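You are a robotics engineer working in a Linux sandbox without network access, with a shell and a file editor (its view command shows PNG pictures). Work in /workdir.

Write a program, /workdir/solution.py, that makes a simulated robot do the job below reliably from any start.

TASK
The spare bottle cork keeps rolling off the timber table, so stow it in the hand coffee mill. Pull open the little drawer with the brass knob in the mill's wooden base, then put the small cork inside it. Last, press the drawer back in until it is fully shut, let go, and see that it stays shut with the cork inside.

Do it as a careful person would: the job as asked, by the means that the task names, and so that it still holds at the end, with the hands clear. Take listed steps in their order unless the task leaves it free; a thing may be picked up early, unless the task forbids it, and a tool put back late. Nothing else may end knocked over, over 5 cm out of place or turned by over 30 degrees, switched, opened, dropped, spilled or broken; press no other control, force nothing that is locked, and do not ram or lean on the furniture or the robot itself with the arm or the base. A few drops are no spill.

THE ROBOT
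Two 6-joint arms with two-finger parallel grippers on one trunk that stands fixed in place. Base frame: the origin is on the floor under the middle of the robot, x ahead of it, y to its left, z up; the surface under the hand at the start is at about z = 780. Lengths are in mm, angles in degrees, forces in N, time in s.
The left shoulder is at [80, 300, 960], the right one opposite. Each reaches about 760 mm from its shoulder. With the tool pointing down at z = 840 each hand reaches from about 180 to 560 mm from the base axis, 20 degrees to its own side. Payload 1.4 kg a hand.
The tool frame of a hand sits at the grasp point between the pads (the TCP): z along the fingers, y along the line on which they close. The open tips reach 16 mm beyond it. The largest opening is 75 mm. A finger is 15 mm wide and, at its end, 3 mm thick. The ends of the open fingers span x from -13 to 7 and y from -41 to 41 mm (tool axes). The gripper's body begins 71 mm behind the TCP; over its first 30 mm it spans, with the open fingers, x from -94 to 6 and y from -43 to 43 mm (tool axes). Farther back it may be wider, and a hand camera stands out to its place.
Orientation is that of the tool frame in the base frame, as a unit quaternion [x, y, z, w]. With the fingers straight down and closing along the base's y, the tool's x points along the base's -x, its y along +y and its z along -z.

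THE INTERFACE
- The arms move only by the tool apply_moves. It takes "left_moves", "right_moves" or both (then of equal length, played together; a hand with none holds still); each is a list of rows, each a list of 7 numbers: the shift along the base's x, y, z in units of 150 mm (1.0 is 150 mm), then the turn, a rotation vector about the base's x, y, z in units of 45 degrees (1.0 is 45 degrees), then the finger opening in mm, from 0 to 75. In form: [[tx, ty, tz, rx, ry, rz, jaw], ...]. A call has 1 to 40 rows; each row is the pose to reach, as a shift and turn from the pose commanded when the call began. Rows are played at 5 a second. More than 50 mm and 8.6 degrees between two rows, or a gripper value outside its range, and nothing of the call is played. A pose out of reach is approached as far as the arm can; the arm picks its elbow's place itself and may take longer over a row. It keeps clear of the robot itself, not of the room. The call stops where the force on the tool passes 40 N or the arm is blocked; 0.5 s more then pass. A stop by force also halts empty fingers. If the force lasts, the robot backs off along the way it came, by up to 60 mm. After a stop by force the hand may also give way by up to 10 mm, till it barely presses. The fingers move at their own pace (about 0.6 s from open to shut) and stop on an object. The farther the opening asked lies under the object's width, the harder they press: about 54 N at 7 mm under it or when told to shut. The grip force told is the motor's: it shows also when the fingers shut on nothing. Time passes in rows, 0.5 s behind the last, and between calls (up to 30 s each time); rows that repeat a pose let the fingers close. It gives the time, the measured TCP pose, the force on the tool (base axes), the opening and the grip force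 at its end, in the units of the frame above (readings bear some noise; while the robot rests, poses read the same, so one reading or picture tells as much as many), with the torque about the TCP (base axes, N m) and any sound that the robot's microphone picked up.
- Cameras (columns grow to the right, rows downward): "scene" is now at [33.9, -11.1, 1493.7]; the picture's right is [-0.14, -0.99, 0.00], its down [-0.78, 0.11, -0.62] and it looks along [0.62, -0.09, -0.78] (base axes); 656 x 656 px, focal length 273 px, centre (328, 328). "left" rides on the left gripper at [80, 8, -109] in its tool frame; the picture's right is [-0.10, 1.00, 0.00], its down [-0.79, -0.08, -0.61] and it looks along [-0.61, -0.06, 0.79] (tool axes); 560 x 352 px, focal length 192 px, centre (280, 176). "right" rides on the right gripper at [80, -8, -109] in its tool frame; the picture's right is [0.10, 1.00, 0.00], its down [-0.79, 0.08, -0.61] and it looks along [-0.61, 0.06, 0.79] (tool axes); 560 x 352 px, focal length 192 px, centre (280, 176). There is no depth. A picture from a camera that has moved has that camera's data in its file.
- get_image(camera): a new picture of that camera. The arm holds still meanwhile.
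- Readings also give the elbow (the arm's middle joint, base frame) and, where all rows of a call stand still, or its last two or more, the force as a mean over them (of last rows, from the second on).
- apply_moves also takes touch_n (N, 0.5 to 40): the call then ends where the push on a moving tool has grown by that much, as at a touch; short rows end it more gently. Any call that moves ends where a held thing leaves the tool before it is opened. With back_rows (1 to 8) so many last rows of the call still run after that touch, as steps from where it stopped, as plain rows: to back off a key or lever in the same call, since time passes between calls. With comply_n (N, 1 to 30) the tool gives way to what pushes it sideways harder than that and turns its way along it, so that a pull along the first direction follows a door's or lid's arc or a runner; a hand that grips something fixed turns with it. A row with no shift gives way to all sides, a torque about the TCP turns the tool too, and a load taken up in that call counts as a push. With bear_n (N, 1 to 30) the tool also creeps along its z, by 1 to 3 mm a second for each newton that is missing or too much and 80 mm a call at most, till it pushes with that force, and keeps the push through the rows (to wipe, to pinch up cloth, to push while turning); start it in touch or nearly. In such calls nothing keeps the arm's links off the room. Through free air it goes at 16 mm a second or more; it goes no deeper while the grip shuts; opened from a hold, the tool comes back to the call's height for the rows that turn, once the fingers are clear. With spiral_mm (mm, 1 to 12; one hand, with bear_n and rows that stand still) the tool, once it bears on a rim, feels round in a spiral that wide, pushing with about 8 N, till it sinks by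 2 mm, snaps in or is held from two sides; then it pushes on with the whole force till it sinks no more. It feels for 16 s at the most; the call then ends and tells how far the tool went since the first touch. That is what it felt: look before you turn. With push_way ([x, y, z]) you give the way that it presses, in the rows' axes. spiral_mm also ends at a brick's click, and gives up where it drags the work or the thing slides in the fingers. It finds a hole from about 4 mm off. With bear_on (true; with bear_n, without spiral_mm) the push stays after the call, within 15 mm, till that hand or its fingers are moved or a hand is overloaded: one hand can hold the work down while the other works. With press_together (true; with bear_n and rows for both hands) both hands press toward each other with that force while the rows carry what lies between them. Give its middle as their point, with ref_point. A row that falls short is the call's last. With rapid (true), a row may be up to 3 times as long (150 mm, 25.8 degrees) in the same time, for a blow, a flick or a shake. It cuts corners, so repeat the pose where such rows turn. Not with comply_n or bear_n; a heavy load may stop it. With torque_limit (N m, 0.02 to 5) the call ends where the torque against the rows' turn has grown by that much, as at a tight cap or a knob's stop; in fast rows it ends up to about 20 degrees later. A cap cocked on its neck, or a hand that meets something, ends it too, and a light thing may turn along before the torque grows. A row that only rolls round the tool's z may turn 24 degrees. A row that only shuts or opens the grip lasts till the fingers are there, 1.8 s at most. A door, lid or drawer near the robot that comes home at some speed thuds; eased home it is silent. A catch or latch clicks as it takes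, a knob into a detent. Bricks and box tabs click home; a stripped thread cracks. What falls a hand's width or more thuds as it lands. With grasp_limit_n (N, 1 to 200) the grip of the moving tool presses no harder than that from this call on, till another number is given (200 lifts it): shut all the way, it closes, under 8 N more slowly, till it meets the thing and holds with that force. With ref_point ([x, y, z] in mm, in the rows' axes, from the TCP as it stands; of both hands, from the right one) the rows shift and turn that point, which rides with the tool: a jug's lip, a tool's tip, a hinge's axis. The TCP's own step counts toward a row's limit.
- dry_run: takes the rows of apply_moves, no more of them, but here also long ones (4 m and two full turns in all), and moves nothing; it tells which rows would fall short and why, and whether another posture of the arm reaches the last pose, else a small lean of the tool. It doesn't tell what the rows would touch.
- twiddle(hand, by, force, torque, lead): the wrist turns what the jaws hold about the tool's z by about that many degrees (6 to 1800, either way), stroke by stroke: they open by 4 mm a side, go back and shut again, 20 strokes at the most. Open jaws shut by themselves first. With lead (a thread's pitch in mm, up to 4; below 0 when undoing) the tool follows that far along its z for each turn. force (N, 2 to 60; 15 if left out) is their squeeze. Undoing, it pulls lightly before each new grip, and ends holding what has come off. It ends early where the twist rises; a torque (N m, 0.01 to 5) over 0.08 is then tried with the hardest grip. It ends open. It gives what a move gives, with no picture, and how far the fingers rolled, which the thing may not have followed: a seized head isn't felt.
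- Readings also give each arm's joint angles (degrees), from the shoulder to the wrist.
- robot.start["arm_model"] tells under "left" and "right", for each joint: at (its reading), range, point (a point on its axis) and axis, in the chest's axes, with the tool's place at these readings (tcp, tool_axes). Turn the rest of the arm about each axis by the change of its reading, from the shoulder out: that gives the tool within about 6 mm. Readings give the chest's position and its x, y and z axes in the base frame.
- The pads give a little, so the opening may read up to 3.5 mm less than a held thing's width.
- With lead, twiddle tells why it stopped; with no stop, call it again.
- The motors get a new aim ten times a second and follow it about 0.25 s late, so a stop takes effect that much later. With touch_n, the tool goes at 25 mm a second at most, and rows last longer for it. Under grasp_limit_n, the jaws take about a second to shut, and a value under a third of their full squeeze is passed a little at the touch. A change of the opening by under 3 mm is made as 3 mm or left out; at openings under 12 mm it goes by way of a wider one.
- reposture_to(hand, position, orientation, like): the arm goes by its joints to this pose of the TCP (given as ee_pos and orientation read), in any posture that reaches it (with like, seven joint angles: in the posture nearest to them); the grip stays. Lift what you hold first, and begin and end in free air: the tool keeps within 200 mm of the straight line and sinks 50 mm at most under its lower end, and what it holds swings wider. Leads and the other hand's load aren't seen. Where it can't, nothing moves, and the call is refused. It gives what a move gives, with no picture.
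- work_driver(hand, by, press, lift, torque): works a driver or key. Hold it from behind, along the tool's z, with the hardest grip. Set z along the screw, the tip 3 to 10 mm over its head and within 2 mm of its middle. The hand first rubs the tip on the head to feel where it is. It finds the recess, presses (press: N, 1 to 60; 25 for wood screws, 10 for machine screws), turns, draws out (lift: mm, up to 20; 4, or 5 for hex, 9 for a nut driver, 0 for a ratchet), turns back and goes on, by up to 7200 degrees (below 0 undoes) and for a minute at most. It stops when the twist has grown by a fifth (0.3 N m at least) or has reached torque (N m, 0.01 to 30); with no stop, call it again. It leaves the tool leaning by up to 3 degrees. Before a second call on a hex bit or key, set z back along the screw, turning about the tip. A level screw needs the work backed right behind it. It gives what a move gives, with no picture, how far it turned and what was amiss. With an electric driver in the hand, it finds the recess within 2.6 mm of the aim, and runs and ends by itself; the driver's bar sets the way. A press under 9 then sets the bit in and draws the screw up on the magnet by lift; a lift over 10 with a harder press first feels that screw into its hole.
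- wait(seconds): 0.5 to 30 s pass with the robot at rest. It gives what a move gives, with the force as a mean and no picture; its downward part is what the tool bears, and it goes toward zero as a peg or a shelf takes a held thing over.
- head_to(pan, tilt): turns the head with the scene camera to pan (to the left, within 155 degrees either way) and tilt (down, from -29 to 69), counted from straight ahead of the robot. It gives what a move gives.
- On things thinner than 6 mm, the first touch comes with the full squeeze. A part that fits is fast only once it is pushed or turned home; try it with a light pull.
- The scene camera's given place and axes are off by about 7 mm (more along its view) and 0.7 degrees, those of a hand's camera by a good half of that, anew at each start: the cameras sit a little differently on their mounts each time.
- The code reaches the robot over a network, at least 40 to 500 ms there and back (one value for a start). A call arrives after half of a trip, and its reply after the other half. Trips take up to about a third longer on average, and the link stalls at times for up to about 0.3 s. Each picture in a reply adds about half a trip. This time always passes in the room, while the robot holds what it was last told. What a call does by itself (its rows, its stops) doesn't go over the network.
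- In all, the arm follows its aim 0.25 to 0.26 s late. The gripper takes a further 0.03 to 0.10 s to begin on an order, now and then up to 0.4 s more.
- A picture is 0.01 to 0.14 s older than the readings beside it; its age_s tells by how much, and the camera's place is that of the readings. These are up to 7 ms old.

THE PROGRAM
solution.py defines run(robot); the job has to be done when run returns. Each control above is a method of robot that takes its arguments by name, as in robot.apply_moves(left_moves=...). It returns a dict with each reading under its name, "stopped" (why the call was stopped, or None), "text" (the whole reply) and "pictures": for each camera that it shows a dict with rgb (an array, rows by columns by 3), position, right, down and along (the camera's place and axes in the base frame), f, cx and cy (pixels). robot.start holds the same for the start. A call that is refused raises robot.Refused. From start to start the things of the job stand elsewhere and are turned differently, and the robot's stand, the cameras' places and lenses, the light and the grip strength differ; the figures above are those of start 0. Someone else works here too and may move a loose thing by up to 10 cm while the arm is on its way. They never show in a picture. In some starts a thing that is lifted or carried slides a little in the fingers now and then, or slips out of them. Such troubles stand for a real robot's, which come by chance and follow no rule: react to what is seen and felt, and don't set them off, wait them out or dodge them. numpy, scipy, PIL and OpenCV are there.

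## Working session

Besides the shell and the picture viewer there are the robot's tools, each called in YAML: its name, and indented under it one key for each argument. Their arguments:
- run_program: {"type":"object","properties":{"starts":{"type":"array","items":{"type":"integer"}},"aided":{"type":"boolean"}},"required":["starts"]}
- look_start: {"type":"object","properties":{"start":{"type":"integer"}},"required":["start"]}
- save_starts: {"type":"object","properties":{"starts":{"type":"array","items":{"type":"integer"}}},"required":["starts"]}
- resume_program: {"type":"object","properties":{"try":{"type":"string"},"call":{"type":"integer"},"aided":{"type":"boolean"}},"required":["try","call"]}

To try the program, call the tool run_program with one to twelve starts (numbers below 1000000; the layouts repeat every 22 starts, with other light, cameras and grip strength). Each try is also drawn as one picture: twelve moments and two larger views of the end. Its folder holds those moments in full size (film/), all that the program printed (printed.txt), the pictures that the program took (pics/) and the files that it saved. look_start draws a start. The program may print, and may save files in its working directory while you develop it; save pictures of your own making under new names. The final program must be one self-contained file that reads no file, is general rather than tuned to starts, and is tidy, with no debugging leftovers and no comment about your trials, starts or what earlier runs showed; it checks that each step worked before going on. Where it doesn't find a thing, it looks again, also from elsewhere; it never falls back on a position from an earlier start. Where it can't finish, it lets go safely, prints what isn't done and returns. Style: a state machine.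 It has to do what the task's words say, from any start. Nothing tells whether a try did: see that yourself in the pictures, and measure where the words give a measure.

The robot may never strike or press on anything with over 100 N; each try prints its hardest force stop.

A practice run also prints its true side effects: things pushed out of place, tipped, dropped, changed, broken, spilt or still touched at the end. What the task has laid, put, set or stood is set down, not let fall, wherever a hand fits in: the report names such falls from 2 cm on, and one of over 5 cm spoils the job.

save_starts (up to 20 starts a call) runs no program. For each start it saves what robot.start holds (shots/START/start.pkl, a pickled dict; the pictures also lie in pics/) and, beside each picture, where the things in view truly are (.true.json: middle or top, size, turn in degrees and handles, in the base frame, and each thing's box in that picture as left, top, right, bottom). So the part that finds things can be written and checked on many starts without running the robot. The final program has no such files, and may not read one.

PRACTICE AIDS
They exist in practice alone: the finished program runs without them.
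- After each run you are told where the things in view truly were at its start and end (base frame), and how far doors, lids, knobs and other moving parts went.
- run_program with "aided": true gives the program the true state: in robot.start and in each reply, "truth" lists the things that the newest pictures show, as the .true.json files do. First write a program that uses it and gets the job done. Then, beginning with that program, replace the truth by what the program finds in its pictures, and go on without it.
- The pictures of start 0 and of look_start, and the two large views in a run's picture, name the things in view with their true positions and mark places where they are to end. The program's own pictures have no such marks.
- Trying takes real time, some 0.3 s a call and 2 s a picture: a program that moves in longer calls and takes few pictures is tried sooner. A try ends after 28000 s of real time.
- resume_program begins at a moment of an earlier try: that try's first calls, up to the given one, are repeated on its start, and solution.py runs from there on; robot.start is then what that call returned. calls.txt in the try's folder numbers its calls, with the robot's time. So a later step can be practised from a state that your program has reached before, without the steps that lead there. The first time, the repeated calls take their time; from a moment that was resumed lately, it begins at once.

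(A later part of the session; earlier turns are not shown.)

```bash
cd /workdir && cat src/d_vis.py src/e_hand.py src/f_find.py
```

```text
def sample(image, pixels):
    """Bilinear lookup at pixels of shape (..., 2); zero outside the image."""
    flat = np.asarray(pixels, np.float32).reshape(-1, 2)
    grid = np.resize(flat, (len(flat) // 1024 + 1, 1024, 2))
    values = cv2.remap(image, grid, None, cv2.INTER_LINEAR).reshape(-1, *image.shape[2:])
    return values[:len(flat)].reshape(np.shape(pixels)[:-1] + image.shape[2:])


def grain_of(slopes):
    """The direction of the edges at each pixel, as a doubled angle, and their power."""
    xx, yy, xy = ((slopes[a] * slopes[b]).sum(-1) for a, b in ((0, 0), (1, 1), (0, 1)))
    return cv2.merge([xx - yy, 2 * xy]), xx + yy


def votes(grain, pixels, normals, blur=0.0):
    """How well the grain at each pixel of an outline runs along it, from -1 to 1."""
    grain = sample(cv2.GaussianBlur(grain, (0, 0), blur) if blur else grain, pixels)
    nx, ny = normals[..., 0], normals[..., 1]
    return grain[..., 0] * (nx * nx - ny * ny) + grain[..., 1] * 2 * nx * ny


class Picture:
    """One camera picture with its lens, its pose and its colour gradients."""

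    def __init__(self, data):
        self.rgb, self.f = data["rgb"], data["f"]
        self.centre = np.array([data["cx"], data["cy"]]) - 0.5
        axes = np.stack([data["right"], data["down"], data["along"]], axis=1)
        self.frame = pose(Rotation.from_matrix(axes).as_matrix(), data["position"])
        self.free = np.ones(self.rgb.shape[:2], np.float32)
        red, green, blue = cv2.split(np.log(cv2.GaussianBlur(self.rgb.astype(np.float32), (0, 0), 0.6) + 20))
        tints = [cv2.GaussianBlur(tint, (0, 0), 0.6) for tint in (red - green, green - blue)]
        self.tones = cv2.merge([(red + green + blue) / 3, *tints])
        self.slopes = [cv2.Scharr(self.tones, -1, dx, 1 - dx) / 32 for dx in (1, 0)]
        grain, power = grain_of(self.slopes)
        self.grain = grain / (power + 0.035 ** 2)[..., None]

    @property
    def eye(self):
        return self.frame[:3, 3]

    def project(self, points):
        local = (points - self.eye) @ self.frame[:3, :3]
        return self.centre + self.f * local[..., :2] / np.maximum(local[..., 2:], 1.0)

    def rays(self, pixels):
        flat = (np.asarray(pixels, float) - self.centre) / self.f
        return unit(np.concatenate([flat, np.ones_like(flat[..., :1])], axis=-1) @ self.frame[:3, :3].T)

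    def at_height(self, pixels, z):
        rays = self.rays(pixels)
        return self.eye + rays * (z - self.eye[2]) / np.minimum(rays[..., 2:], -1e-3)

    def trace(self, points, tangents):
        """Pixels and picture normals of outline points."""
        pixels = self.project(points)
        return pixels, unit(self.project(points + 0.5 * tangents) - pixels)[..., ::-1] * [1, -1]

    def agreement(self, points, tangents, blur=0.0):
        """How well the picture's edges follow outlines of shape (..., n, 3), from -1 to 1."""
        pixels, normals = self.trace(points, tangents)
        total = votes(self.grain * self.free[..., None], pixels, normals, blur).sum(-1)
        return total / np.maximum(sample(self.free, pixels).sum(-1), 0.5 * pixels.shape[-2])

    def edge_offsets(self, pixels, normals, reach):
        """Distance along each normal to the likeliest edge, and the trust in it."""
        steps = np.arange(-reach - 1, reach + 1.01, 0.5)
        probes = pixels[:, None] + steps[:, None] * normals[:, None]
        across = sum(sample(self.slopes[i], probes) * normals[:, None, i, None] for i in (0, 1))
        along = sum(sample(self.slopes[i], probes) * normals[:, None, 1 - i, None] * (2 * i - 1) for i in (0, 1))
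        strength = np.linalg.norm(across, axis=-1) - 0.7 * np.linalg.norm(along, axis=-1)
        strength = cv2.GaussianBlur(np.maximum(strength, 0), (5, 1), 0.8)
        before, here, after = strength[:, :-2], strength[:, 1:-1], strength[:, 2:]
        trust = np.where((here > before) & (here >= after), here ** 2 / (here ** 2 + 0.03 ** 2), 0)
        best = np.argmax(trust * np.exp(-0.5 * (steps[1:-1] / (0.7 * reach)) ** 2), axis=1)
        pick = np.arange(len(best)), best
        vertex = 0.25 * (after - before)[pick] / np.maximum((2 * here - before - after)[pick], 1e-6)
        return steps[best + 1] + np.clip(vertex, -0.5, 0.5), trust[pick] * (sample(self.free, pixels) > 0.99)


def settle(picture, points, tangents, pivot, step, spread, reaches=(4, 3, 2, 2, 1.5, 1.5)):
    """Refines a motion of an outline onto the picture's edges; spread is the prior of each of its six parts."""
    step, spread = np.array(step, float), np.asarray(spread, float)
    for reach in reaches:
        motions = moved(step + np.vstack([np.zeros(6), 0.01 * np.eye(6)]), pivot)
        pixels, normals = picture.trace(apply(motions[0], points), tangents @ motions[0, :3, :3].T)
        offsets, trust = picture.edge_offsets(pixels, normals, reach)
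        slope = np.stack([((picture.project(apply(m, points)) - pixels) * normals).sum(1) / 0.01
                          for m in motions[1:]], axis=1)
        change = np.zeros(6)
        for _ in range(4):
            weight = trust / (1 + ((offsets - slope @ change) / (0.35 * reach)) ** 2) ** 2
            change = np.linalg.solve(slope.T * weight @ slope + np.diag(spread ** -2.0),
                                     slope.T @ (weight * offsets) - step / spread ** 2)
        step += change
    motion = moved(step, pivot)
    return step, picture.agreement(apply(motion, points), tangents @ motion[:3, :3].T)


def search(picture, points, tangents, pivot, steps, blur):
    """The agreement of an outline under each of many motions."""
    scores = []
    for motions in np.array_split(moved(steps, pivot), len(steps) * len(points) // 400000 + 1):
        rotations = motions[:, :3, :3].transpose(0, 2, 1)
        scores.append(picture.agreement(points @ rotations + motions[:, None, :3, 3], tangents @ rotations, blur))
    return np.concatenate(scores)


def grid(*axes):
    return np.stack(np.meshgrid(*axes, indexing="ij"), axis=-1).reshape(-1, len(axes)).astype(float)


def peaks(places, scores, apart, count):
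    """Indices of the best scores whose places lie apart from each other."""
    scores, found = np.array(scores, float), []
    while len(found) < count and np.isfinite(scores).any():
        found.append(int(np.argmax(scores)))
        scores[np.linalg.norm(places - places[found[-1]], axis=1) < apart] = -np.inf
    return found


FINGER_EDGES = {-1: [[-45.8, -1.7, -33.7], [-8.8, -0.1, 12.6], [6.6, -0.9, 18.7],
                     [6.3, -6.8, -12.8], [6.0, -22.7, -50.2], [6.1, -23.0, -70.4]],
                1: [[-60.8, 3.2, -45.1], [-8.9, 0.6, 15.1], [5.9, 1.4, 19.2],
                    [6.0, 7.0, -12.5], [5.4, 24.9, -53.7], [5.2, 25.5, -63.1]]}
PALM = [[5, y, z] for y in (-44, 44) for z in (-71, -110)]


def finger_corners(side, gap):
    """The contour of each finger as its camera sees it, in the tool frame."""
    mirror = [1, 1 if side == "right" else -1, 1]
    return [(np.array(corners) + [0, sign * gap / 2, 0]) * mirror for sign, corners in FINGER_EDGES.items()]


def find_mount(picture, side, gap):
    """The camera's pose in the tool frame, from where the fingers show; the picture is posed in that frame."""
    edges = [(a, b, count) for corners in finger_corners(side, gap)
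             for a, b, count in zip(corners, corners[1:], (30, 4, 20, 20, 10))]
    points = np.vstack([a + (b - a) * (np.arange(count)[:, None] + 0.5) / count for a, b, count in edges])
    tangents = np.vstack([np.tile(unit(b - a), (count, 1)) for a, b, count in edges])
    steps = grid(*[np.arange(-12, 12.1, 1.5)] * 3, [0], [0], [0])
    scores = search(picture, points, tangents, picture.eye, steps, 1.0)
    step, score = max((settle(picture, points, tangents, picture.eye, steps[i], [3.5] * 3 + [0.3] * 3)
                       for i in peaks(steps, scores, 3, 4)), key=lambda fit: fit[1])
    return np.linalg.inv(moved(step, picture.eye)) @ picture.frame, score


def mask_hand(picture, side, gap):
    """Marks the pixels that the hand covers; the picture is posed in the tool frame."""
    mirror = [1, 1 if side == "right" else -1, 1]
    rack = np.array([[6, y - gap / 2, z] for y in (-23, 34) for z in (-64, -90)]) * mirror
    covered = np.zeros(picture.free.shape, np.uint8)
    fingers = [np.vstack([corners, corners[-1] - [85, 0, 0], corners[0] - [30, 0, 30]])
               for corners in finger_corners(side, gap)]
    for part in (*fingers, rack, np.array(PALM)):
        cv2.fillConvexPoly(covered, cv2.convexHull(picture.project(part).round().astype(np.int32)), 1)
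    picture.free = 1 - cv2.dilate(covered, np.ones((5, 5))).astype(np.float32)


def seen_outline(picture, thing, pitch):
    """The thing's outline with about one point every `pitch` pixels."""
    points, tangents = thing.outline(picture.eye, 1.5)
    length = np.linalg.norm(picture.project(points + 1.5 * tangents) - picture.project(points), axis=1)
    keep = np.diff(np.floor(np.cumsum(np.minimum(length, pitch)) / pitch), prepend=0) > 0
    return points[keep], tangents[keep]


def register(picture, thing, doubt, rng):
    """Corrects the picture's pose by the thing's edges. `doubt` is the pose's error in mm and degrees."""
    pivot, spread = picture.eye.copy(), np.repeat(doubt, 3)
    points, tangents = seen_outline(picture, thing, 2.0)
    target = apply(thing.frame, [50, 0, 70])
    shapes = rng.normal(0, 0.8, (40, 6)) * spread
    shapes[0] = 0
    drift = np.array([apply(motion, target) for motion in moved(shapes, pivot)])
    shapes[:, 3:] += np.degrees(np.cross(unit(drift - pivot), unit(target - pivot)))
    across = np.linalg.svd((target - pivot)[None])[2][1:]
    span = 2.3 * np.hypot(doubt[1], np.degrees(doubt[0] / np.linalg.norm(target - pivot)))
    aims = grid(*[np.arange(-span, span, 0.8)] * 2)
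    aims = aims[np.linalg.norm(aims, axis=1) < span] @ across
    steps = (shapes[:, None] + np.hstack([0 * aims, aims])).reshape(-1, 6)
    few = slice(None, None, max(len(points) // 130, 1))
    scores = search(picture, points[few], tangents[few], pivot, steps, 1.5)
    scores -= 0.002 * ((steps / spread) ** 2).sum(1)

    def rated(step, reaches):
        step, score = settle(picture, points, tangents, pivot, step, spread, reaches)
        return score - 0.002 * ((step / spread) ** 2).sum(), tuple(step)

    best = max(rated(steps[i], (5, 4, 3, 2, 1.5)) for i in peaks(steps / spread, scores, 0.7, 16))
    for _ in range(12):
        nudge = moved(rng.normal(0, 1, 6) * [1, 1, 1, 2, 2, 2], target) @ moved(best[1], pivot)
        nudge[:3, 3] += unit(target - pivot) * rng.normal(0, 4)
        best = max(best, rated([*(apply(nudge, pivot) - pivot), *turn_of(nudge[:3, :3])], (4, 3, 2, 1.5, 1.5)))
    picture.frame = np.linalg.inv(moved(best[1], pivot)) @ picture.frame
    step, score = settle(picture, *seen_outline(picture, thing, 1.0), picture.eye, np.zeros(6), spread / 2, (2, 1.5, 1.5))
    picture.frame = np.linalg.inv(moved(step, picture.eye)) @ picture.frame
    return score


def measure_drawer(picture, mill):
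    """How far out the drawer's front shows in a registered picture, and how well it shows there."""
    fits = []
    for out in np.arange(0, TRAVEL + 4, 8):
        points, tangents = seen_outline(picture, Thing(MILL + drawer_solids(out), mill), 1.5)
        front = Thing(drawer_solids(out)[:3], mill).distance(points) < 0.5
        shifts = np.arange(-4, 4, 0.25)
        if front.any():
            scores = picture.agreement(points[front] + np.outer(shifts, mill[:3, 0])[:, None], tangents[front], 0.6)
            fits.extend(zip(out + shifts, scores))
    return max(fits, key=lambda fit: fit[1], default=(0.0, 0.0))


def novelty(plan, earlier):
    """How much the most changed patch of a cork's size differs between two plans of the tray."""
    plan = plan - np.median(plan - earlier, axis=(0, 1))
    near = np.ones((5, 5))
    change = np.maximum(np.maximum(plan - cv2.dilate(earlier, near), cv2.erode(earlier, near) - plan), 0)
    return cv2.blur(np.linalg.norm(change, axis=-1), (11, 11), borderType=cv2.BORDER_CONSTANT).max()


def ring(radius, height, first=-180.0, last=160.0, count=18):
    angles = np.radians(np.linspace(first, last, count))
    return np.stack([radius * np.cos(angles), radius * np.sin(angles), np.full(count, height)], axis=1)


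def placed(frames, points, shift=1.0):
    """The points (m, 3) of a model at each of its frames (n, 4, 4); directions take a shift of 0."""
    return points @ frames[:, :3, :3].transpose(0, 2, 1) + shift * frames[:, None, :3, 3]


def facing(picture, places):
    """Upright frames at the places with their x toward the camera."""
    x = unit((picture.eye - places) * [1, 1, 0])
    return pose(np.stack([x, np.cross(UP, x), np.broadcast_to(UP, x.shape)], axis=-1), places)


def turned_round(place, step):
    return pose(turn(np.outer(np.arange(0, 360, step), UP)), place)


def ramp(value, low, high):
    return np.clip((value - low) / (high - low), 0, 1)


def wood_tone(picture):
    """The tone of the lit table top: the brighter of the brownish pixels in the picture's middle."""
    rows, columns = picture.free.shape
    tones = picture.tones[rows // 4:3 * rows // 4, columns // 4:3 * columns // 4].reshape(-1, 3)
    unlike = np.linalg.norm(tones[:, 1:] - [0.18, 0.27], axis=1)
    tones = tones[unlike <= max(0.18, np.quantile(unlike, 0.1))]
    return np.median(tones[tones[:, 0] >= np.quantile(tones[:, 0], 0.4)], axis=0)


def cover(image, picture, thing, value):
    """Paints the pixels of a thing."""
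    for solid in thing.solids:
        points, _ = Thing([solid], thing.frame).outline(picture.eye, 4.0)
        points = points[(points - picture.eye) @ picture.frame[:3, 2] > 10]
        if len(points):
            cv2.fillConvexPoly(image, cv2.convexHull(picture.project(points).round().astype(np.int32)), value)


class Overview:
    """Finds the mill and the crockery among the places within reach in a picture of the head camera."""

    def __init__(self, picture, places):
        self.picture = picture
        self.frames = facing(picture, places[sample(np.ones_like(picture.free), picture.project(places)) > 0])
        self.wood = wood = wood_tone(picture)
        light, red, yellow = cv2.split(picture.tones - wood)
        self.red = ramp(red, 0.15, 0.35) * ramp(yellow, 0.1, 0.0) * ramp(light, -0.4, -0.7)
        self.green = ramp(red, -0.1, -0.3) * ramp(yellow, -0.15, 0.0)
        self.golden = ramp(yellow + red, 0.05, 0.25) * ramp(yellow - 0.5 * red, -0.05, 0.02)
        self.grey = ramp(red + yellow, -0.12, -0.25) * (1 - self.green)
        self.white = self.grey * ramp(light, -1.0, -0.6)

    def colour(self, shade, frames, marks):
        pixels = self.picture.project(placed(frames, np.array(marks, float)))
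        free = sample(self.picture.free, pixels)
        return (sample(shade, pixels) * free).sum(1) / np.maximum(free.sum(1), 0.5 * len(marks))

    def round_things(self, solids, shade, marks, apart, count):
        """The likeliest places of a round thing, with their scores."""
        colour = self.colour(shade, self.frames, marks)
        frames, colour = self.frames[colour >= 0.4 * colour.max()], colour[colour >= 0.4 * colour.max()]
        points, tangents = Thing(solids).outline(np.array([500.0, 0.0, 700.0]), 8.0)
        scores = colour * self.picture.agreement(placed(frames, points), placed(frames, tangents, 0), 1.0)
        found = []
        for i in peaks(frames[:, :3, 3], scores, apart, count):
            score, frame = self.fitted(solids, frames[i], 0.01)
            found.append((score * colour[i], frame))
        return sorted(found, key=lambda item: -item[0])

    def fitted(self, solids, frame, twist):
        outline = Thing(solids, frame).outline(self.picture.eye, 3.0)
        step, score = settle(self.picture, *outline, frame[:3, 3], np.zeros(6),
                             [8, 8, 0.01, 0.01, 0.01, twist], (2.5, 2, 1.5, 1.5))
        return score, moved(step, frame[:3, 3]) @ frame

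    def mill(self):
        solids, fits = MILL + drawer_solids(0), []
        for score, centre in self.round_things(MILL[2:4], self.red, ring(40, 125, -50, 50, 7), 60, 2):
            frames = turned_round(centre[:3, 3], 7.5)
            edges = [self.picture.agreement(*Thing(solids, f).outline(self.picture.eye, 8.0), 1.0) for f in frames]
            for i in peaks(frames[:, :3, 0], edges, 0.8, 4):
                edge, frame = self.fitted(solids, frames[i], 5.0)
                marks = (self.colour(self.golden, frame[None], KNOB + ring(4, 0, count=6))
                         + self.colour(self.grey, frame[None], [54, 0, 120] + ring(5, 0, count=6)))[0]
                fits.append((edge + 0.1 * marks + score, frame))
                self.dev = fits  #DEV
        score, frame = max(fits, key=lambda fit: fit[0])
        return frame if score > 0.75 else None

    def claim(self, thing):
        """Keeps the pixels of a known thing from counting for another."""
        for shade in (self.golden, self.green, self.white):
            cover(shade, self.picture, thing, 0)
        return thing

    def with_handle(self, frame, shade, marks):
        frames = turned_round(frame[:3, 3], 4.0)
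        scores = self.colour(cv2.GaussianBlur(shade, (0, 0), 0.7), frames, marks)
        return scores.max(), frames[scores.argmax()]

    def crockery(self, known):
        for thing in known:
            self.claim(thing)
        plates = self.round_things(PLATE[:1], self.white, ring(90, 17), 150, 2)
        things = [self.claim(Thing(PLATE, frame)) for score, frame in plates if score > 0.5]
        self.dev = dict(plate=plates, jug=[], mug=[])  #DEV
        for score, frame in self.round_things(JUG[:1], self.golden, ring(32, 85), 90, 3):
            handle, frame = self.with_handle(frame, self.green, JUG_HANDLE)
            self.dev['jug'].append((score + 0.5 * handle, frame))  #DEV
            if score + 0.5 * handle > 0.5:
                things.append(self.claim(Thing(JUG, frame)))
        for score, frame in self.round_things(MUG[:1], self.white, ring(24, 80), 70, 6):
            tones = self.picture.tones - self.wood
            side, rim = (self.picture.project(apply(frame, marks)) for marks in (ring(37, 45, -50, 50), ring(30, 80)))
            only_rim_shows = sample(self.picture.free, rim).mean() - sample(self.picture.free, side).mean()
            flank = np.median(sample(tones, side), axis=0)
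            score *= ramp(np.linalg.norm(flank), 0.2, 0.4)
            enamel = ramp(tones[..., 1:] @ np.float32(unit(flank[1:])), 0.05, 0.3)
            cover(enamel, self.picture, Thing([Cone([0, 0, -5], [0, 0, 80], 45)], frame), 0.1)
            frame = self.with_handle(frame, enamel, MUG_HANDLE)[1]
            self.dev['mug'].append((score, frame, only_rim_shows))  #DEV
            if score > 0.42 - 0.2 * ramp(only_rim_shows, 0.4, 0.7):
                things.append(Thing(MUG, frame))
        return things


def without_seams(image, width):
    """The image without its bright lines and specks that are thinner than the width."""
    disc = cv2.getStructuringElement(cv2.MORPH_ELLIPSE, (int(width / 2) * 2 + 1,) * 2)
    return cv2.morphologyEx(image, cv2.MORPH_OPEN, disc)


def spots(image, length):
    """How far the image rises in spots that are shorter than the length whichever way."""
    half, ground = int(length / 2), []
    for x, y, _ in ring(half, 0, 0, 168.75, 16).round().astype(int).tolist():
        stroke = cv2.line(np.zeros((2 * half + 1,) * 2, np.uint8), (half - x, half - y), (half + x, half + y), 1)
        ground.append(cv2.morphologyEx(image, cv2.MORPH_OPEN, stroke))
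    return image - np.max(ground, axis=0)
```

```bash
cd /workdir && cat src/f_gcork.py src/g_arm.py
```

```text
def cork_height(axes):
    """The height of the cork's middle where it rests on the table."""
    return TABLE_Z + 9.2 + 5.8 * np.abs(axes[..., 2])


class CorkSearch:
    """What the searches for the cork share: it stands or lies, and is browner than lit or shaded timber."""

    AXES = np.vstack([UP, unit(ring(1, -CORK_TAPER, 0, 157.5, 8))])
    FLANK = np.vstack([ring(CORK_RADIUS - CORK_TAPER * z, z, -50, 50, 5) for z in np.linspace(-11, 11, 7)])

    def __init__(self, picture, known, near):
        self.picture, self.near = picture, near
        self.size = 20 * picture.f / np.linalg.norm(near - picture.eye)
        self.bare = picture.free.copy()
        for thing in known:
            cover(self.bare, picture, thing, 0)
        self.light, red, yellow = cv2.split(picture.tones - wood_tone(picture))
        self.brown = ramp(np.hypot(red - 0.07, yellow - 0.03), 0.32, 0.2)
        self.warmth = red + 0.6 * yellow - 0.25 * self.light

    def frames(self, places, axes):
        """Poses of the cork, turned about its axis to face the camera."""
        y = unit(np.cross(axes, self.picture.eye - places))
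        return pose(np.stack([np.cross(y, axes), y, np.broadcast_to(axes, y.shape)], axis=-1), places)

    def resting(self, places, axis):
        return self.frames(places + (cork_height(axis) - TABLE_Z) * UP, axis)

    def spread_over(self, radius, pitch):
        """Places on the table within a radius, `pitch` pixels apart, where a cork would show."""
        picture, span = self.picture, np.arange(-radius, radius, 3.0)
        places = grid(span, span, [0])
        places = places[np.linalg.norm(places, axis=1) < radius] + [*self.near[:2], TABLE_Z]
        foot, middle, top = (picture.project(places + height * UP) for height in (0, 12, 20))
        shown = (sample(self.bare, foot) + sample(self.bare, top) > 0.5) & (sample(picture.free, middle) > 0.5)
        if not shown.any():
            raise Setback("the place of the cork is out of view")
        return places[shown][np.unique((middle[shown] // pitch) @ [1, 4096], return_index=True)[1]]

    def outline(self, frames, count=12):
        """Pixels and normals of both sides, the far rim and both halves of the near rim, so many on each."""
        spoke, _, height = np.einsum("ni,nij->jn", self.picture.eye - frames[:, :3, 3], frames[:, :3, :3])[..., None]
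        horizon = np.arccos(np.clip((CORK_RADIUS - CORK_TAPER * height) / spoke, -0.9, 0.9))
        run, stay = np.linspace(-1, 1, count + 1), np.ones(count + 1)
        angle = horizon * np.hstack([stay, -stay, run, -run, run]) + np.pi * np.kron([0, 0, 0, 1, 0], run + 1)
        z = 15 * np.sign(height) * np.hstack([run, run, -stay, stay, stay])
        radius = CORK_RADIUS - CORK_TAPER * z
        corners = self.picture.project(placed(frames, np.dstack([radius * np.cos(angle), radius * np.sin(angle), z])))
        corners = corners.reshape(-1, 5, count + 1, 2)
        first, second = (part.reshape(len(frames), -1, 2) for part in (corners[:, :, :-1], corners[:, :, 1:]))
        return (first + second) / 2, unit(second - first)[..., ::-1] * [1, -1]


class CloseSearch(CorkSearch):
    """Finds the cork in a hand's picture: a closed outline, however faint, round a warm flank."""

    def __init__(self, picture, known, near):
        super().__init__(picture, known, near)
        grain, power = grain_of([slope * np.float32([1, 1.5, 1]) for slope in picture.slopes])
        self.grain = grain * (picture.free / (cv2.dilate(power, np.ones((3, 3))) + 0.012 ** 2))[..., None]

    def fit(self, frames, blur, count=12):
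        hover = (frames[:, 2, 3] - cork_height(frames[:, :3, 2])) / 50
        return votes(self.grain, *self.outline(frames, count), blur).mean(1) - hover ** 2

    def candidates(self, radius, rng):
        places = self.spread_over(radius, self.size / 9)
        frames = np.vstack([self.resting(places, axis) for axis in self.AXES])
        scores = self.fit(frames, self.size / 16, 5)
        best = np.argsort(-scores)[:4000]
        frames = frames[best][peaks(np.hstack([frames[best, :3, 3], 9 * frames[best, :3, 2]]), scores[best], 9, 100)]
        places, axes = np.tile(frames[:, :3, 3], (2, 1)), frames[:, :3, 2]
        axes = np.vstack([axes, axes * np.where(axes[:, 2:] > 0.5, -1, [-1, -1, 1])])
        for spread in (1, 0.8, 0.6, 0.4, 0.3, 0.2):
            places, axes = np.repeat(places, 24, axis=0), np.repeat(axes, 24, axis=0)
            steps = rng.normal(0, spread, (len(places), 5))
            steps[::24] = 0
            places = places + 1.3 * steps[:, :3] + 0.05 * steps[:, 3:4] * (places - self.picture.eye)
            axes = np.einsum("nij,nj->ni", turns(UP, 10 * steps[:, 4]), axes)
            scores = self.fit(self.frames(places, axes), max(0.4, spread * self.size / 22)).reshape(-1, 24)
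            best = np.argsort(-scores.max(1))[:len(scores) - len(scores) // 7]
            places, axes = (values[24 * best + scores.argmax(1)[best]] for values in (places, axes))
        return self.frames(places, axes)

    def odds(self, frames):
        """The log odds that the cork is at each pose."""
        picture, outline = self.picture, self.outline(frames)
        faint, flank = votes(self.grain, *outline), picture.project(placed(frames, self.FLANK))
        tones = sample(picture.tones, flank).reshape(-1, 7, 5, 3)
        weakest_parts = np.sort(faint.reshape(-1, 5, 12).mean(2))[:, :2]
        weakest_contour = np.sort(faint[:, :48].reshape(-1, 8, 6).mean(2))[:, :3]
        length = np.linalg.norm(np.diff(outline[0], axis=1), axis=-1).clip(0, 6).sum(1, keepdims=True)
        mottling, tint_change = np.tanh(tones[..., 0].std(1) / 0.08), np.tanh(tones[..., 1:].mean(2).std(1) / 0.03)
        traits = ((12.0, weakest_parts), (13.6, weakest_contour), (8.8, votes(picture.grain, *outline)),
                  (3.9, np.log(length)), (4.6, np.tanh(sample(self.warmth, flank) / 0.15)), (4.6, mottling),
                  (-3.3, tint_change), (2.3, sample(self.bare, flank)), (1.2, frames[:, 2:3, 2] > 0.5))
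        return sum(weight * trait.mean(1) for weight, trait in traits) - 34


def backing(frames, earlier_frames, earlier_odds):
    """What an earlier picture says of each pose, from 0 if it agrees down to -7."""
    now, then = (np.hstack([f[:, :3, 3], 10 * (f[:, :3, 2:3] * f[:, None, :3, 2]).reshape(-1, 9)])
                 for f in (frames, earlier_frames))
    apart = np.linalg.norm(now[:, None] - then, axis=-1)
    return np.maximum((earlier_odds - earlier_odds.max() - (apart / 8) ** 2).max(1), -7)


class FarSearch(CorkSearch):
    """Lists where the cork may be in a head picture: a compact warm spot, on lit timber dark with its shadow."""

    AROUND = np.array([[0, y, z] for y in (-18, 18) for z in (-12, -4, 4, 12)]
                      + [[x, y, z] for x, z in ((-8, 22), (16, -21)) for y in (-7, 7)], float)

    def __init__(self, picture, known, near):
        super().__init__(picture, known, near)
        seam, patch = 3.5 + 0.15 * self.size, np.ones((7, 7))
        self.broad_warmth = without_seams(self.warmth, seam)
        timber = np.where(self.bare > 0, ramp(self.light, -0.55, -0.3) * self.brown, np.float32(0.6))
        lit = ramp(cv2.GaussianBlur(timber, (0, 0), 1.5 * self.size), 0.4, 0.75)
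        dark = ramp(spots(without_seams(-self.light, seam), 5 * self.size), 0.1, 0.55) * lit
        warm = ramp(spots(self.broad_warmth, 3.5 * self.size), 0.02, 0.12) * self.brown
        self.shadow = cv2.dilate(dark * self.bare, patch)
        self.compact = 0.3 + 0.7 * np.maximum(self.shadow, cv2.dilate(warm * self.bare, patch))

    def colour(self, frames):
        flank, around = (self.picture.project(placed(frames, marks)) for marks in (self.FLANK, self.AROUND))
        ground = np.sort(sample(self.broad_warmth, around), axis=1)[:, -4:].mean(1, keepdims=True)
        warmer = np.tanh((sample(self.warmth, flank) - ground) / 0.15) * sample(self.brown, flank)
        shown = sample(self.picture.free, flank)
        return (warmer * shown).sum(1) / np.maximum(shown.sum(1), 18)

    def find(self, radius):
        """Poses that lie apart from each other and their scores, best first."""
        picture, places = self.picture, self.spread_over(radius, 1.0)
        blob = cv2.GaussianBlur(self.warmth, (0, 0), self.size / 4) - cv2.GaussianBlur(self.warmth, (0, 0), self.size)
        promise = ramp(blob, -0.05, 0.3) * self.brown * self.compact + 0.25 * self.shadow
        places = places[np.argsort(-sample(promise, picture.project(places + 13 * UP)))[:1500]]
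        frames = np.vstack([self.resting(places, axis) for axis in self.AXES])
        pixels = picture.project(frames[:, :3, 3])
        scores = votes(picture.grain, *self.outline(frames, 8)).mean(1) * np.where(frames[:, 2, 2] > 0.5, 1, 0.8)
        scores *= ramp(self.colour(frames), -0.35, 1.0) * sample(self.compact, pixels)
        scores += 0.25 * sample(self.shadow, pixels)
        best = peaks(frames[:, :3, 3], scores, 35, 30)
        return frames[best], scores[best]


class Link:
    """The robot together with its newest readings."""

    def __init__(self, robot):
        self.robot, self.readings = robot, robot.start

    def call(self, control, **arguments):
        """Uses a control and tells why it ended early, if it did."""
        self.readings = getattr(self.robot, control)(**arguments)
        return self.readings["stopped"] or ("out of reach" if "out of reach" in self.readings["text"] else None)

    def picture(self, camera):
        reply = self.robot.get_image(camera=camera); self.truth = reply.get('truth'); return reply['pictures'][camera]  #DEV
        return self.robot.get_image(camera=camera)["pictures"][camera]


class Arm:
    """Moves one arm by its joints, leading each joint by its friction, and looks through its camera."""

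    FRICTION = np.array([0.17, 0.92, 0.55, 0.4, 0.4, 0.3])
    SOFTNESS = np.array([1.0, 1.0, 1.0, 2.5, 2.5, 5.0])
    FLEX = 0.17

    def __init__(self, link, side):
        self.link, self.side, self.jaw = link, side, 75.0
        self.motors, self.model = Kinematics(side, link.readings), TrueKinematics(side, link.readings)
        self.aim = self.joints
        self.held = self.taken = self.way_out = None
        self.view = Picture(link.readings["pictures"][side])
        self.view.frame = np.linalg.inv(self.reading) @ self.view.frame
        self.given_mount, self.mount_score = self.view.frame, -1.0
        self.mount = self.given_mount
        self.study_fingers(self.view)

    def read(self, name):
        return np.array(self.link.readings[f"{self.side}_{name}"])

    @property
    def reading(self):
        return pose(Rotation.from_quat(self.read("orientation")).as_matrix(), self.read("ee_pos"))

    @property
    def joints(self):
        return self.motors.inverse(self.reading)[0]

    @property
    def tool(self):
        return self.model.forward(self.joints)[0][0]

    @property
    def gap(self):
        return float(self.read("finger_gap"))

    def study_fingers(self, picture):
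        if self.mount_score < 0.7 and self.gap > 40:
            picture.frame = self.given_mount
            mount, score = find_mount(picture, self.side, self.gap)
            print(self.side, 'mount', score, mount[:3, 3])  #DEV
            if score > self.mount_score:
                self.mount, self.mount_score = mount, score
        picture.frame = self.view.frame = self.mount
        mask_hand(picture, self.side, self.gap)

    def look(self):
        picture = Picture(self.link.picture(self.side))
        self.study_fingers(picture)
        picture.frame = self.tool @ self.mount
        return picture

    def sight(self, marks):
        """A function that tells the share of the marks in the camera's clear view from each of some tool poses."""
        mask_hand(self.view, self.side, self.jaw or self.gap)
        clear = cv2.erode(self.view.free, np.ones((21, 21)), borderValue=0)
        return lambda tools: sample(clear, self.view.project(placed(np.linalg.inv(tools), marks))).mean(-1)

    def balls(self):
        return hand_balls(max(self.gap, self.jaw), held=self.held)

    def clear_of(self, rays, eye, joints):
        """Whether each ray from the eye passes the arm."""
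        (centres,), radii = arm_balls(self.model, joints, self.balls())
        ways = (centres - eye).astype(np.float32)
        grazing = np.sqrt(np.maximum((ways ** 2).sum(1) - (radii + 18) ** 2, 0)).astype(np.float32)
        return (rays.astype(np.float32) @ ways.T < grazing).all(-1)

    def camera_at(self, eye):
        """An easy tool pose that has the camera at a place."""
        x, y, _ = eye - self.model.base
        axes = turn(np.degrees(np.arctan2(y, x)) * UP) @ turn([0, 150, 0])
        return pose(axes, eye - axes @ self.mount[:3, 3])

    def send(self, aims, stride=30.0, **options):
        """Drives the motors' aim through the joint positions; tells why it was stopped, if so."""
        path = []
        for first, second in zip([self.aim, *aims], aims):
            steps = step_between(*(self.motors.forward(np.linspace(first, second, 9))[0][part]
                                   for part in (slice(8), slice(1, 9))))
            count = int(8 * (np.linalg.norm(steps.reshape(8, 2, 3), axis=-1) / [stride, 7.0]).max()) + 1
            path.extend(np.linspace(first, second, count + 1)[1:])
        for part in np.array_split(path, (len(path) - 1) // 40 + 1):
            steps = step_between(self.motors.forward(self.aim)[0], self.motors.forward(part)[0])
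            rows = [[*step, float(self.jaw)] for step in (steps / np.repeat([150.0, 45.0], 3)).tolist()]
            stopped = self.link.call("apply_moves", **{f"{self.side}_moves": rows}, **options)
            self.aim = self.joints if stopped else part[-1]
            LOG.append(dict(kind='move', side=self.side, aim=self.aim, joints=self.joints, tool=self.tool, read=lean(self.link.readings)))  #DEV
            if stopped:
                print('STOPPED', stopped)  #DEV
                return stopped
        return None

    def drive(self, path, stride):
        """Moves along joint positions, and goes slack if the hand stays far behind."""
        lead, aims = np.clip(self.aim - self.joints, -self.FRICTION, self.FRICTION), []
        for first, second in zip([self.joints, *path], path):
            lead = np.clip(lead + 4 * (second - first), -self.FRICTION, self.FRICTION)
            aims.append(second + lead)
        stopped = self.send(aims + aims[-1:], stride)
        if stopped:
            raise Setback(f"the {self.side} arm was stopped: {stopped}")
        if np.linalg.norm(step_between(self.reading, self.motors.forward(path[-1])[0][0])[:3]) > 20:
            self.send([self.joints])
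            self.aim = self.joints
            raise Setback(f"the {self.side} arm was held back")
        self.check_hold()

    def follow(self, path):
        """Moves through free air, where the joints come to rest within their friction of the aim."""
        self.drive(path, 30.0)
        self.aim = self.joints + np.clip(self.aim - self.joints, -self.FRICTION, self.FRICTION)

    def line(self, goal, stride=12.0, exact=False):
        """Moves the tool straight to a pose and, if asked, closes in on it to within 3 mm."""
        step = step_between(self.tool, goal)
        shares = np.linspace(0, 1, int(np.linalg.norm(step) / (0.9 * stride)) + 2)[1:, None]
        path = self.model.inverse(nudged(self.tool, shares * step))
        self.drive(list(path), stride)
        for _ in range(5 if exact else 0):
            print('   line err', step_between(self.tool, goal))  #DEV
            if np.linalg.norm(step_between(self.tool, goal)[:3]) < 3:
                break
            self.drive([path[-1]], stride)

    def grip(self, jaw, **options):
        self.jaw = jaw
        self.send([self.aim] * 4, **options)
        return self.gap

    def rise(self, height):
        """Draws the camera out from under the shoulder and lifts the finger tips straight up."""
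        outward = unit((self.tool[:3, 3] - self.model.base) * [1, 1, 0])
        reach = ((self.tool @ self.mount)[:3, 3] - self.model.base) @ outward
        if reach < 90:
            self.line(shifted(self.tool, (96 - reach) * outward))
        tool, path, tilts = self.tool, [], turns(np.cross(outward, UP), np.arange(50))
        for lift in np.arange(15, height - tool[2, 3] + 15, 15):
            joints = self.model.inverse(pose(tilts @ tool[:3, :3], tool[:3, 3] + lift * UP))
            path.append(joints[np.minimum(self.model.spare(joints), 3).argmax()])
        if path:
            self.follow(path)

    def lean(self, way):
        """The joints' lead that presses along a direction, for each mm that it would move a free hand."""
        tips = self.model.forward(self.joints + np.vstack([np.zeros(6), 0.1 * np.eye(6)]))[0][:, :3, 3]
        levers = (tips[1:] - tips[0]) @ way / 0.1
        return self.SOFTNESS * levers / (self.SOFTNESS @ levers ** 2)

    def slide(self, way, distance, firmness):
        """Draws what is gripped along its runner, till the distance is covered or the runner's end is felt.

        The strain is how far the aim leads the hand; `firmness` is the strain beyond that of sliding
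        with which the end is pressed. Ends with the arm slack and tells how far it came.
        """
        start, lead = self.tool, self.aim - self.joints
        read = gone = strain = sliding = 0.0
        while gone < distance - 1 and strain < (sliding + firmness if gone > distance - 14 else 140):
            step = np.clip(distance - gone - 8, 5, 12)
            joints, before = self.model.inverse(shifted(start, np.outer([read + step, read], way)))
            lead = np.clip(lead + 4 * (joints - before), -self.FRICTION, self.FRICTION)
            stopped = self.send([joints + lead + strain * self.lean(way)], 5 if distance - gone > 30 else 1.5)
            progress = (self.tool - start)[:3, 3] @ way - read
            read, strain = read + progress, strain + step - progress
            sliding = strain if progress > 0.7 * step else sliding
            gone = read - self.FLEX * strain
            self.way_out = backed(shifted(start, gone * way), 40)
            print(f'   slide {gone:.1f} strain {strain:.1f}', step_between(shifted(start, read * way), self.tool), self.read('wrist_force'), self.gap, self.link.readings.get('sound', ''))  #DEV
            if stopped or self.gap < 8:
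                break
        self.send([self.model.inverse(shifted(start, gone * way))[0]], 8)
        return gone

    def hold(self, cork):
        self.taken, self.way_out = self.tool, None
        self.held = np.linalg.inv(self.taken) @ cork
        self.held[1, 3] = 0.0

    def check_hold(self):
        if self.held is not None and self.gap < 10:
            raise Setback("the cork has left the fingers")

    def back_out(self):
        way_out, self.way_out = self.way_out, None
        if way_out is not None:
            self.line(way_out, stride=10)

    def withdraw(self, jaw):
        self.held = None
        self.grip(jaw)
        self.back_out()
```

```bash
cd /workdir && cat src/h_plan.py; cat dev/x2.py; cat dev/devhead.py dev/devtail.py; ls runs/016_start10; grep -v '^fix\|^move\|^drive' runs/016_start10/trace.txt | tail -60 | cut -c1-220
```

```text
class Planner:
    """Chooses poses and routes for one arm by how much room they leave it."""

    DOWN = np.diag([-1.0, 1.0, -1.0])

    def __init__(self, arm, scene):
        self.arm, self.model, self.scene, self.rng = arm, arm.model, scene, np.random.default_rng(1)

    def tilted(self, around, lean, roll):
        """Tool axes that point down but for a roll, a lean about y and a swing around x."""
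        return turns([1, 0, 0], around) @ turns([0, 1, 0], lean) @ self.DOWN @ turns(UP, roll)

    def optimise(self, rate, *ranges):
        """The merit and tool pose of the best choice within the ranges."""
        low, high = np.array(ranges, float).T
        choices = self.rng.uniform(low, high, (3000, len(low)))
        for spread in np.geomspace(0.1, 0.015, len(low) + 2):
            best = choices[np.argsort(-rate(*choices.T)[0])[:10]]
            others = np.repeat(best, 25, axis=0) + self.rng.normal(0, spread, (250, len(low))) * (high - low)
            choices = np.vstack([best, np.clip(others, low, high)])
        merits, tools = rate(*choices.T)
        print('   plan', self.arm.side, rate.__qualname__.split('.')[1], merits.max().round(1), choices[merits.argmax()], self.model.inverse(tools[merits.argmax()])[0])  #DEV
        return merits.max(), tools[merits.argmax()]

    def ease(self, stations, hand, enough):
        """The least clearance of each candidate over stations of (tool poses, things), lessened near joint limits."""
        joints = [self.model.inverse(tools) for tools, _ in stations]
        spare = np.min([self.model.spare(q) for q in joints], axis=0)
        room = np.where(spare > 0, np.inf, -200.0)
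        for q, (_, things) in zip(joints, stations):
            left = room > -20
            if left.any():
                room[left] = np.minimum(room[left], room_left(things, self.model.base, *arm_balls(self.model, q[left], hand)))
        return np.minimum(room, enough) + 0.1 * (room - enough) + 0.4 * np.minimum(spare - 12, 0)

    def knob_grasp(self):
        """A pinch across the knob that serves all along the drawer's travel, as the pose with the drawer shut."""
        scene = self.scene

        def rate(around, lean, skew, side):
            axes = self.tilted(around, lean, skew + 180 * (side > 0))
            tools = scene.mill @ pose(axes, KNOB - axes @ KNOB_PAD)
            stations = [(backed(shifted(tools, out * scene.axis), back), scene.things(out, cork=False))
                        for out in (0, TRAVEL) for back in (0, 40)]
            return self.ease(stations, hand_balls(KNOB_JAW, tips=False), 20) - 0.2 * np.abs(skew), tools

        return self.optimise(rate, (-80, 80), (0, 45), (-15, 15), (-1, 1))

    def pinch_poses(self, places, heading, pitch, clearance):
        """Level pinches of what stands at the places, with the finger tips a clearance above them."""
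        axes = turns(UP, heading) @ turns([0, 1, 0], pitch - 90) @ self.DOWN
        height = clearance - ((FINGER_TIPS - CORK_PAD) @ axes[:, 2].T).min(0)
        return pose(axes, places + np.outer(height, UP) - axes @ CORK_PAD)

    def pinch_ease(self, tools, things):
        stations = [(backed(tools, back), things) for back in (0, 45)] + [(shifted(tools, 35 * UP), things)]
        tips = placed(tools, hand_balls(CORK_JAW)[:, :3])
        beside = np.min([thing.distance(tips[:, hand_balls(CORK_JAW)[:, 2] > -20]) for thing in things], axis=(0, 2))
        ease = self.ease(stations, hand_balls(CORK_JAW, tips=False), 25)
        return ease + 2 * np.minimum(ease, 0) + np.minimum(beside - 25, 0)

    def cork_grasp(self, out):
        """A pinch of the cork with the drawer so far out; a lying cork is taken across, or else by its ends."""
        cork, things = self.scene.cork, self.scene.things(out, cork=False)
        lying = abs(cork[2, 2]) < 0.5
        foot = cork[:3, 3] - (10 if lying else 15) * UP

        def rate(heading, pitch):
            tools = self.pinch_poses(foot, heading, pitch, 3 if lying else 6)
            askew = np.degrees(np.arcsin(np.minimum(np.abs(tools[:, :3, 1] @ cork[:3, 2]), 1)))
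            return self.pinch_ease(tools, things) - 0.15 * np.abs(pitch - 60) - 0.4 * np.minimum(askew, 100 - askew), tools

        return self.optimise(rate, (-180, 180), (42, 110))

    def set_down(self, taker, spots):
        """Where among the spots to stand the cork so that the other planner's arm can take it with the drawer open."""
        choices = grid(np.arange(len(spots)), np.arange(-180, 180, 20), [52, 62, 75])
        pinches = taker.pinch_poses(spots[choices[:, 0].astype(int)], choices[:, 1], choices[:, 2], 6)
        handy = taker.pinch_ease(pinches, self.scene.things(TRAVEL, cork=False)).reshape(len(spots), -1).max(1)
        taken, things = self.arm.taken, self.scene.things(cork=False)
        origin = apply(taken, CORK_PAD)

        def rate(x, y, twist):
            index = np.linalg.norm(spots[:, :2] - np.stack([x, y], axis=1)[:, None], axis=-1).argmin(1)
            shift = (spots[index] - origin) * [1, 1, 0]
            tools = moved(np.hstack([shift, np.outer(twist, UP)]), origin) @ taken
            return np.minimum(self.pinch_ease(tools, things), handy[index]) - 0.02 * np.linalg.norm(shift, axis=1), tools

        return self.optimise(rate, *zip(spots.min(0)[:2], spots.max(0)[:2]), (-120, 120))

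    def stowing(self):
        """A pose that has the held cork just over the floor of the open drawer, and the pose to come from."""
        scene, held, jaw = self.scene, self.arm.held, self.arm.gap + LET_GO
        ends = np.vstack([FINGER_TIPS + [0, y, 0] for y in (-0.5 * jaw - 3, 0.5 * jaw + 3)])
        rims = apply(held, np.vstack([ring(10.8, -15), ring(8.5, 15)]))
        hand, things = hand_balls(jaw, held=held), scene.things(cork=False)

        def rate(around, lean, roll, x, y, *drift):
            axes = self.tilted(around, lean, roll)
            tips, cork = (-((points - held[:3, 3]) @ axes[:, 2].T).min(0) for points in (ends, rims))
            height = np.maximum(tips + 3, cork + 1)
            inside = pose(axes, np.stack([x, y, FLOOR + height], axis=1) - axes @ held[:3, 3])
            way_out = np.stack([*drift, 0 * x], axis=1) - 90 * axes[..., 2]
            stations = [(scene.mill @ shifted(inside, share * way_out), things) for share in (0, 0.2, 0.4, 0.7, 1)]
            room = np.minimum(self.ease(stations[:-1], hand, 20), self.ease(stations[-1:], hand, 30) - 10)
            return room - 0.5 * (height - cork), np.stack([stations[0][0], stations[-1][0]], axis=1)

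        return self.optimise(rate, (-50, 50), (-10, 30), (-180, 180), (85, scene.out + 38), (-22, 22), (0, 40), (-30, 30))

    def vantage(self, near, swing, marks, margin):
        """A pose with the marks in view and a margin off everything, its camera close to that of `near`."""
        things, hand, shows = self.scene.things(), self.arm.balls(), self.arm.sight(marks)

        def rate(*step):
            step = np.stack(step, axis=1)
            cameras = nudged(near @ self.arm.mount, step)
            tools = cameras @ np.linalg.inv(self.arm.mount)
            sight_line = marks[0] + unit(cameras[:, None, :3, 3] - marks[0]) * np.arange(24, 130, 8)[:, None]
            hidden = np.maximum(8 - np.min([thing.distance(sight_line) for thing in things], axis=(0, 2)), 0)
            detour = np.linalg.norm(step / np.repeat([12.0, swing / 4], 3), axis=1)
            return self.ease([(tools, things)], hand, margin) - margin + 70 * (shows(tools) - 1) - hidden - detour, tools

        merit, tool = self.optimise(rate, *[(-110, 110)] * 3, *[(-swing, swing)] * 3)
        if merit < -55:
            raise Setback(f"the {self.arm.side} hand has no place to look from")
        return tool

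    def route(self, goal, margin):
        """A joint path with two bends that keeps the arm a margin off everything where it can."""
        start, things, hand = self.arm.joints, self.scene.things(), self.arm.balls()

        def rate(bends):
            knots = np.concatenate([np.tile(start, (len(bends), 1, 1)), bends, np.tile(goal, (len(bends), 1, 1))], axis=1)
            share = np.linspace(0, 1, 11)[1:, None]
            path = (knots[:, :-1, None] * (1 - share) + knots[:, 1:, None] * share).reshape(len(bends), -1, 6)
            path = np.concatenate([knots[:, :1], path], axis=1)
            centres, radii = arm_balls(self.model, path.reshape(-1, 6), hand)
            room = room_left(things, self.model.base, centres, radii).reshape(len(bends), -1)
            travel = np.linalg.norm(np.diff(centres.reshape(*path.shape[:2], -1, 3), axis=1), axis=-1).max(-1)
            lack = np.maximum(margin - np.minimum(room[:, 1:], room[:, :-1]) + travel / 4, 0)
            return (travel * (1 + (5 * lack / margin) ** 3)).sum(1), room

        best = np.linspace(start, goal, 4)[1:3]
        cost, room = (value[0] for value in rate(best[None]))
        needed = min(0.6 * margin, room[0] - 3, room[-1] - 3)
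        for spreads in ((20, 12, 8, 5, 3), (30, 20, 12, 8, 5, 3, 2), (40, 20, 10, 5, 2, 1)):
            for spread in spreads if room.min() < margin else ():
                bends = best + self.rng.normal(0, spread, (50, 2, 6)) * np.repeat([0.25, 1.0], 25)[:, None, None]
                bends[:15, :, 1] -= self.rng.uniform(0, 2 * spread, (15, 2))
                bends = np.clip(bends, *(self.model.limits + [3, -3]).T)
                costs, rooms = rate(bends)
                if costs.min() < cost:
                    best, cost, room = (value[costs.argmin()] for value in (bends, costs, rooms))
            if room.min() >= needed:
                print('   route room', room[0].round(), room.min().round(), room[-1].round())  #DEV
                return [*best, goal]
        raise Setback(f"the {self.arm.side} arm has no clear way")

    def travel(self, tool, margin=30.0):
        self.arm.follow(self.route(self.model.inverse(tool)[0], margin))

# artificial slips: the fingers open briefly part way along the carry
_stow=Job.stow_cork
def stow_cork(self):
    n=self.visits[State.STOW_CORK]
    if n<=SLIPS:
        arm,plan=self.worker,self.plan[self.worker]
        rng=np.random.default_rng(int(self.scene.mill[0,3]*100)+n)
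        above=plan.stowing()[1][1]
        self.may_be_stowed=True
        path=[arm.joints]+plan.route(arm.model.inverse(above)[0],25)
        t=rng.uniform(0.1,2.2); k=int(t)
        arm.follow(path[1:k+1]+[path[k]+(t-k)*(path[k+1]-path[k])])
        print('DROP at',arm.tool[:3,3])
        arm.grip(40); arm.grip(0); arm.check_hold()
    return _stow(self)
Job.stow_cork=stow_cork; Job.VISITS=20; SLIPS=2

import pickle, time
np.set_printoptions(precision=1,suppress=True,linewidth=190)
LOG=[]
def lean(r): return {k:v for k,v in r.items() if k not in('pictures','arm_model')}
def note(kind,p,sc,score,cork=None,**kw):
    LOG.append(dict(kind=kind,rgb=p.rgb,f=p.f,frame=p.frame.copy(),mill=sc.mill,out=sc.out,score=score,free=p.free>0,cork=cork,
        clutter=[({id(JUG):'JUG',id(MUG):'MUG',id(PLATE):'PLATE'}[id(t.solids)],t.frame) for t in sc.clutter],**kw))
import builtins,os
def trace(*a):
    builtins.print(*a,file=open('trace.txt','a'))
    if len(a)==1 and ': ' in str(a[0]): builtins.print(*a)
if not os.path.exists('dev'): print=trace

_run=run
def run(robot):
    try: _run(robot)
    finally: pickle.dump(LOG,open('log.pkl','wb'))
calls.txt
film
film.png
log.pkl
pics
printed.txt
solution.py
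trace.txt
   route room 45.0 44.0 53.0
   route room 52.0 43.0 65.0
   route room 65.0 43.0 65.0
clutter [(2, np.float64(19.0), [-88.0, -775.0], 86), (2, np.float64(170.0), [297.0, -440.0], 180), (2, np.float64(80.0), [-93.0, -1107.0], -40), (2, np.float64(80.0), [-38.0, -470.0], 136), (2, np.float64(80.0), [16.0, -
cork candidates [(0.11, [248.0, -792.0], 1), (0.1, [232.0, -456.0], 1), (0.09, [240.0, -792.0], 1)]
== CHOOSE 561.8 109
== SIGHT_CORK 561.8 109
   plan right cork_grasp -19.9 [ 4.2 46.8] [-78.3  61.9  53.6  55.9  47.6 -78.6]
   plan left cork_grasp -699.9 [-88.6  60. ] [79.8 85.8 13.8 50.7 85.6 -7.6]
   plan right vantage -0.1 [ 3.8 -4.   5.6 -1.5 -2.1 -3.6] [-84.1  59.   44.9  67.5  45.4 -81.4]
   route room 65.0 36.0 44.0
cork seen -1.3 [  16. -115.    3.] [-0.5  0.9 -0.1] [ 248. -792.  795.]
sight_cork: the cork does not show where it was thought to be
== RECOVER 575.5 112
== CHOOSE 575.5 112
== SEEK_CORK 575.5 112
   route room 45.0 45.0 65.0
   route room 65.0 53.0 53.0
clutter [(2, np.float64(19.0), [-88.0, -772.0], 88), (2, np.float64(80.0), [-90.0, -1106.0], -44), (2, np.float64(80.0), [15.0, -995.0], 92), (2, np.float64(80.0), [-42.0, -469.0], 128), (2, np.float64(80.0), [-174.0, -5
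cork candidates [(0.09, [232.0, -472.0], 1), (0.08, [240.0, -480.0], 1), (0.07, [336.0, -528.0], 1)]
== CHOOSE 589.1 114
== SIGHT_CORK 589.1 114
   plan right cork_grasp -63.6 [-94.7 100.4] [-55.1  22.1 123.3  41.3  83.7  40.2]
   plan left cork_grasp -724.7 [-118.3   85. ] [ 78.6  83.7  13.8  78.6  86.8 -39.6]
   plan right vantage -1.5 [-30.7 -20.4  20.7  -2.8   4.6  -9.6] [-66.5  10.4 111.8  64.3  89.4  39.2]
   route room 50.0 34.0 59.0
cork seen 1.5 [-1. 11. -5.] [-0.  -1.  -0.1] [ 232. -472.  795.]
   plan right cork_grasp -78.2 [-100.   104.3] [-56.6  23.  124.6  41.5  80.5  43.6]
   plan left cork_grasp -727.9 [-180.   60.] [  73.8   84.2   13.8   91.2   61.3 -108.5]
   plan right cork_grasp -78.0 [-100.9  103.3] [-56.3  22.  125.6  40.5  81.1  44.8]
sight_cork: no hand has room to take the cork
== RECOVER 597.4 119
== CHOOSE 597.4 119
== SEEK_CORK 597.4 119
   route room 56.0 51.0 65.0
   route room 65.0 44.0 65.0
   route room 65.0 53.0 53.0
clutter [(2, np.float64(19.0), [-88.0, -777.0], 83), (2, np.float64(170.0), [296.0, -444.0], 176), (2, np.float64(80.0), [-90.0, -1109.0], -36), (2, np.float64(80.0), [16.0, -1001.0], 84), (2, np.float64(80.0), [-39.0, -
cork candidates [(0.08, [24.0, -504.0], 1), (0.08, [32.0, -504.0], 1), (0.08, [16.0, -504.0], 1)]
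== CHOOSE 616.0 120
== SIGHT_CORK 616.0 120
   plan right cork_grasp 21.0 [-17.5  87. ] [-90.4   2.6 145.5  29.6  87.4 -71.8]
   plan right vantage -0.0 [ 21.1 -12.1   8.2  -2.6  -8.2  -3.8] [-89.1  -8.6 129.1  53.9  79.5 -66.3]
   route room 50.0 39.0 65.0
cork seen -2.7 [-27. -26.  -3.] [ 0.4 -0.9 -0.1] [  24. -504.  795.]
sight_cork: the cork does not show where it was thought to be
== RECOVER 623.6 123
== CHOOSE 623.6 123
== SEEK_CORK 623.6 123
   route room 63.0 45.0 53.0
   route room 51.0 44.0 65.0
   route room 65.0 44.0 65.0
clutter [(2, np.float64(19.0), [-88.0, -774.0], 86), (2, np.float64(170.0), [297.0, -440.0], 180), (2, np.float64(80.0), [-94.0, -1108.0], -40), (2, np.float64(80.0), [-38.0, -470.0], 136), (2, np.float64(80.0), [15.0, -
cork candidates [(0.07, [336.0, -512.0], 1), (0.05, [48.0, -656.0], 1), (0.05, [24.0, -648.0], 1)]
== CHOOSE 641.5 126
== GIVE_UP 641.5 126
== RETIRE 641.5 126
   route room 65.0 53.0 53.0
Not done: the cork is not in the drawer.
Not done: the drawer is not seen to be shut.
```

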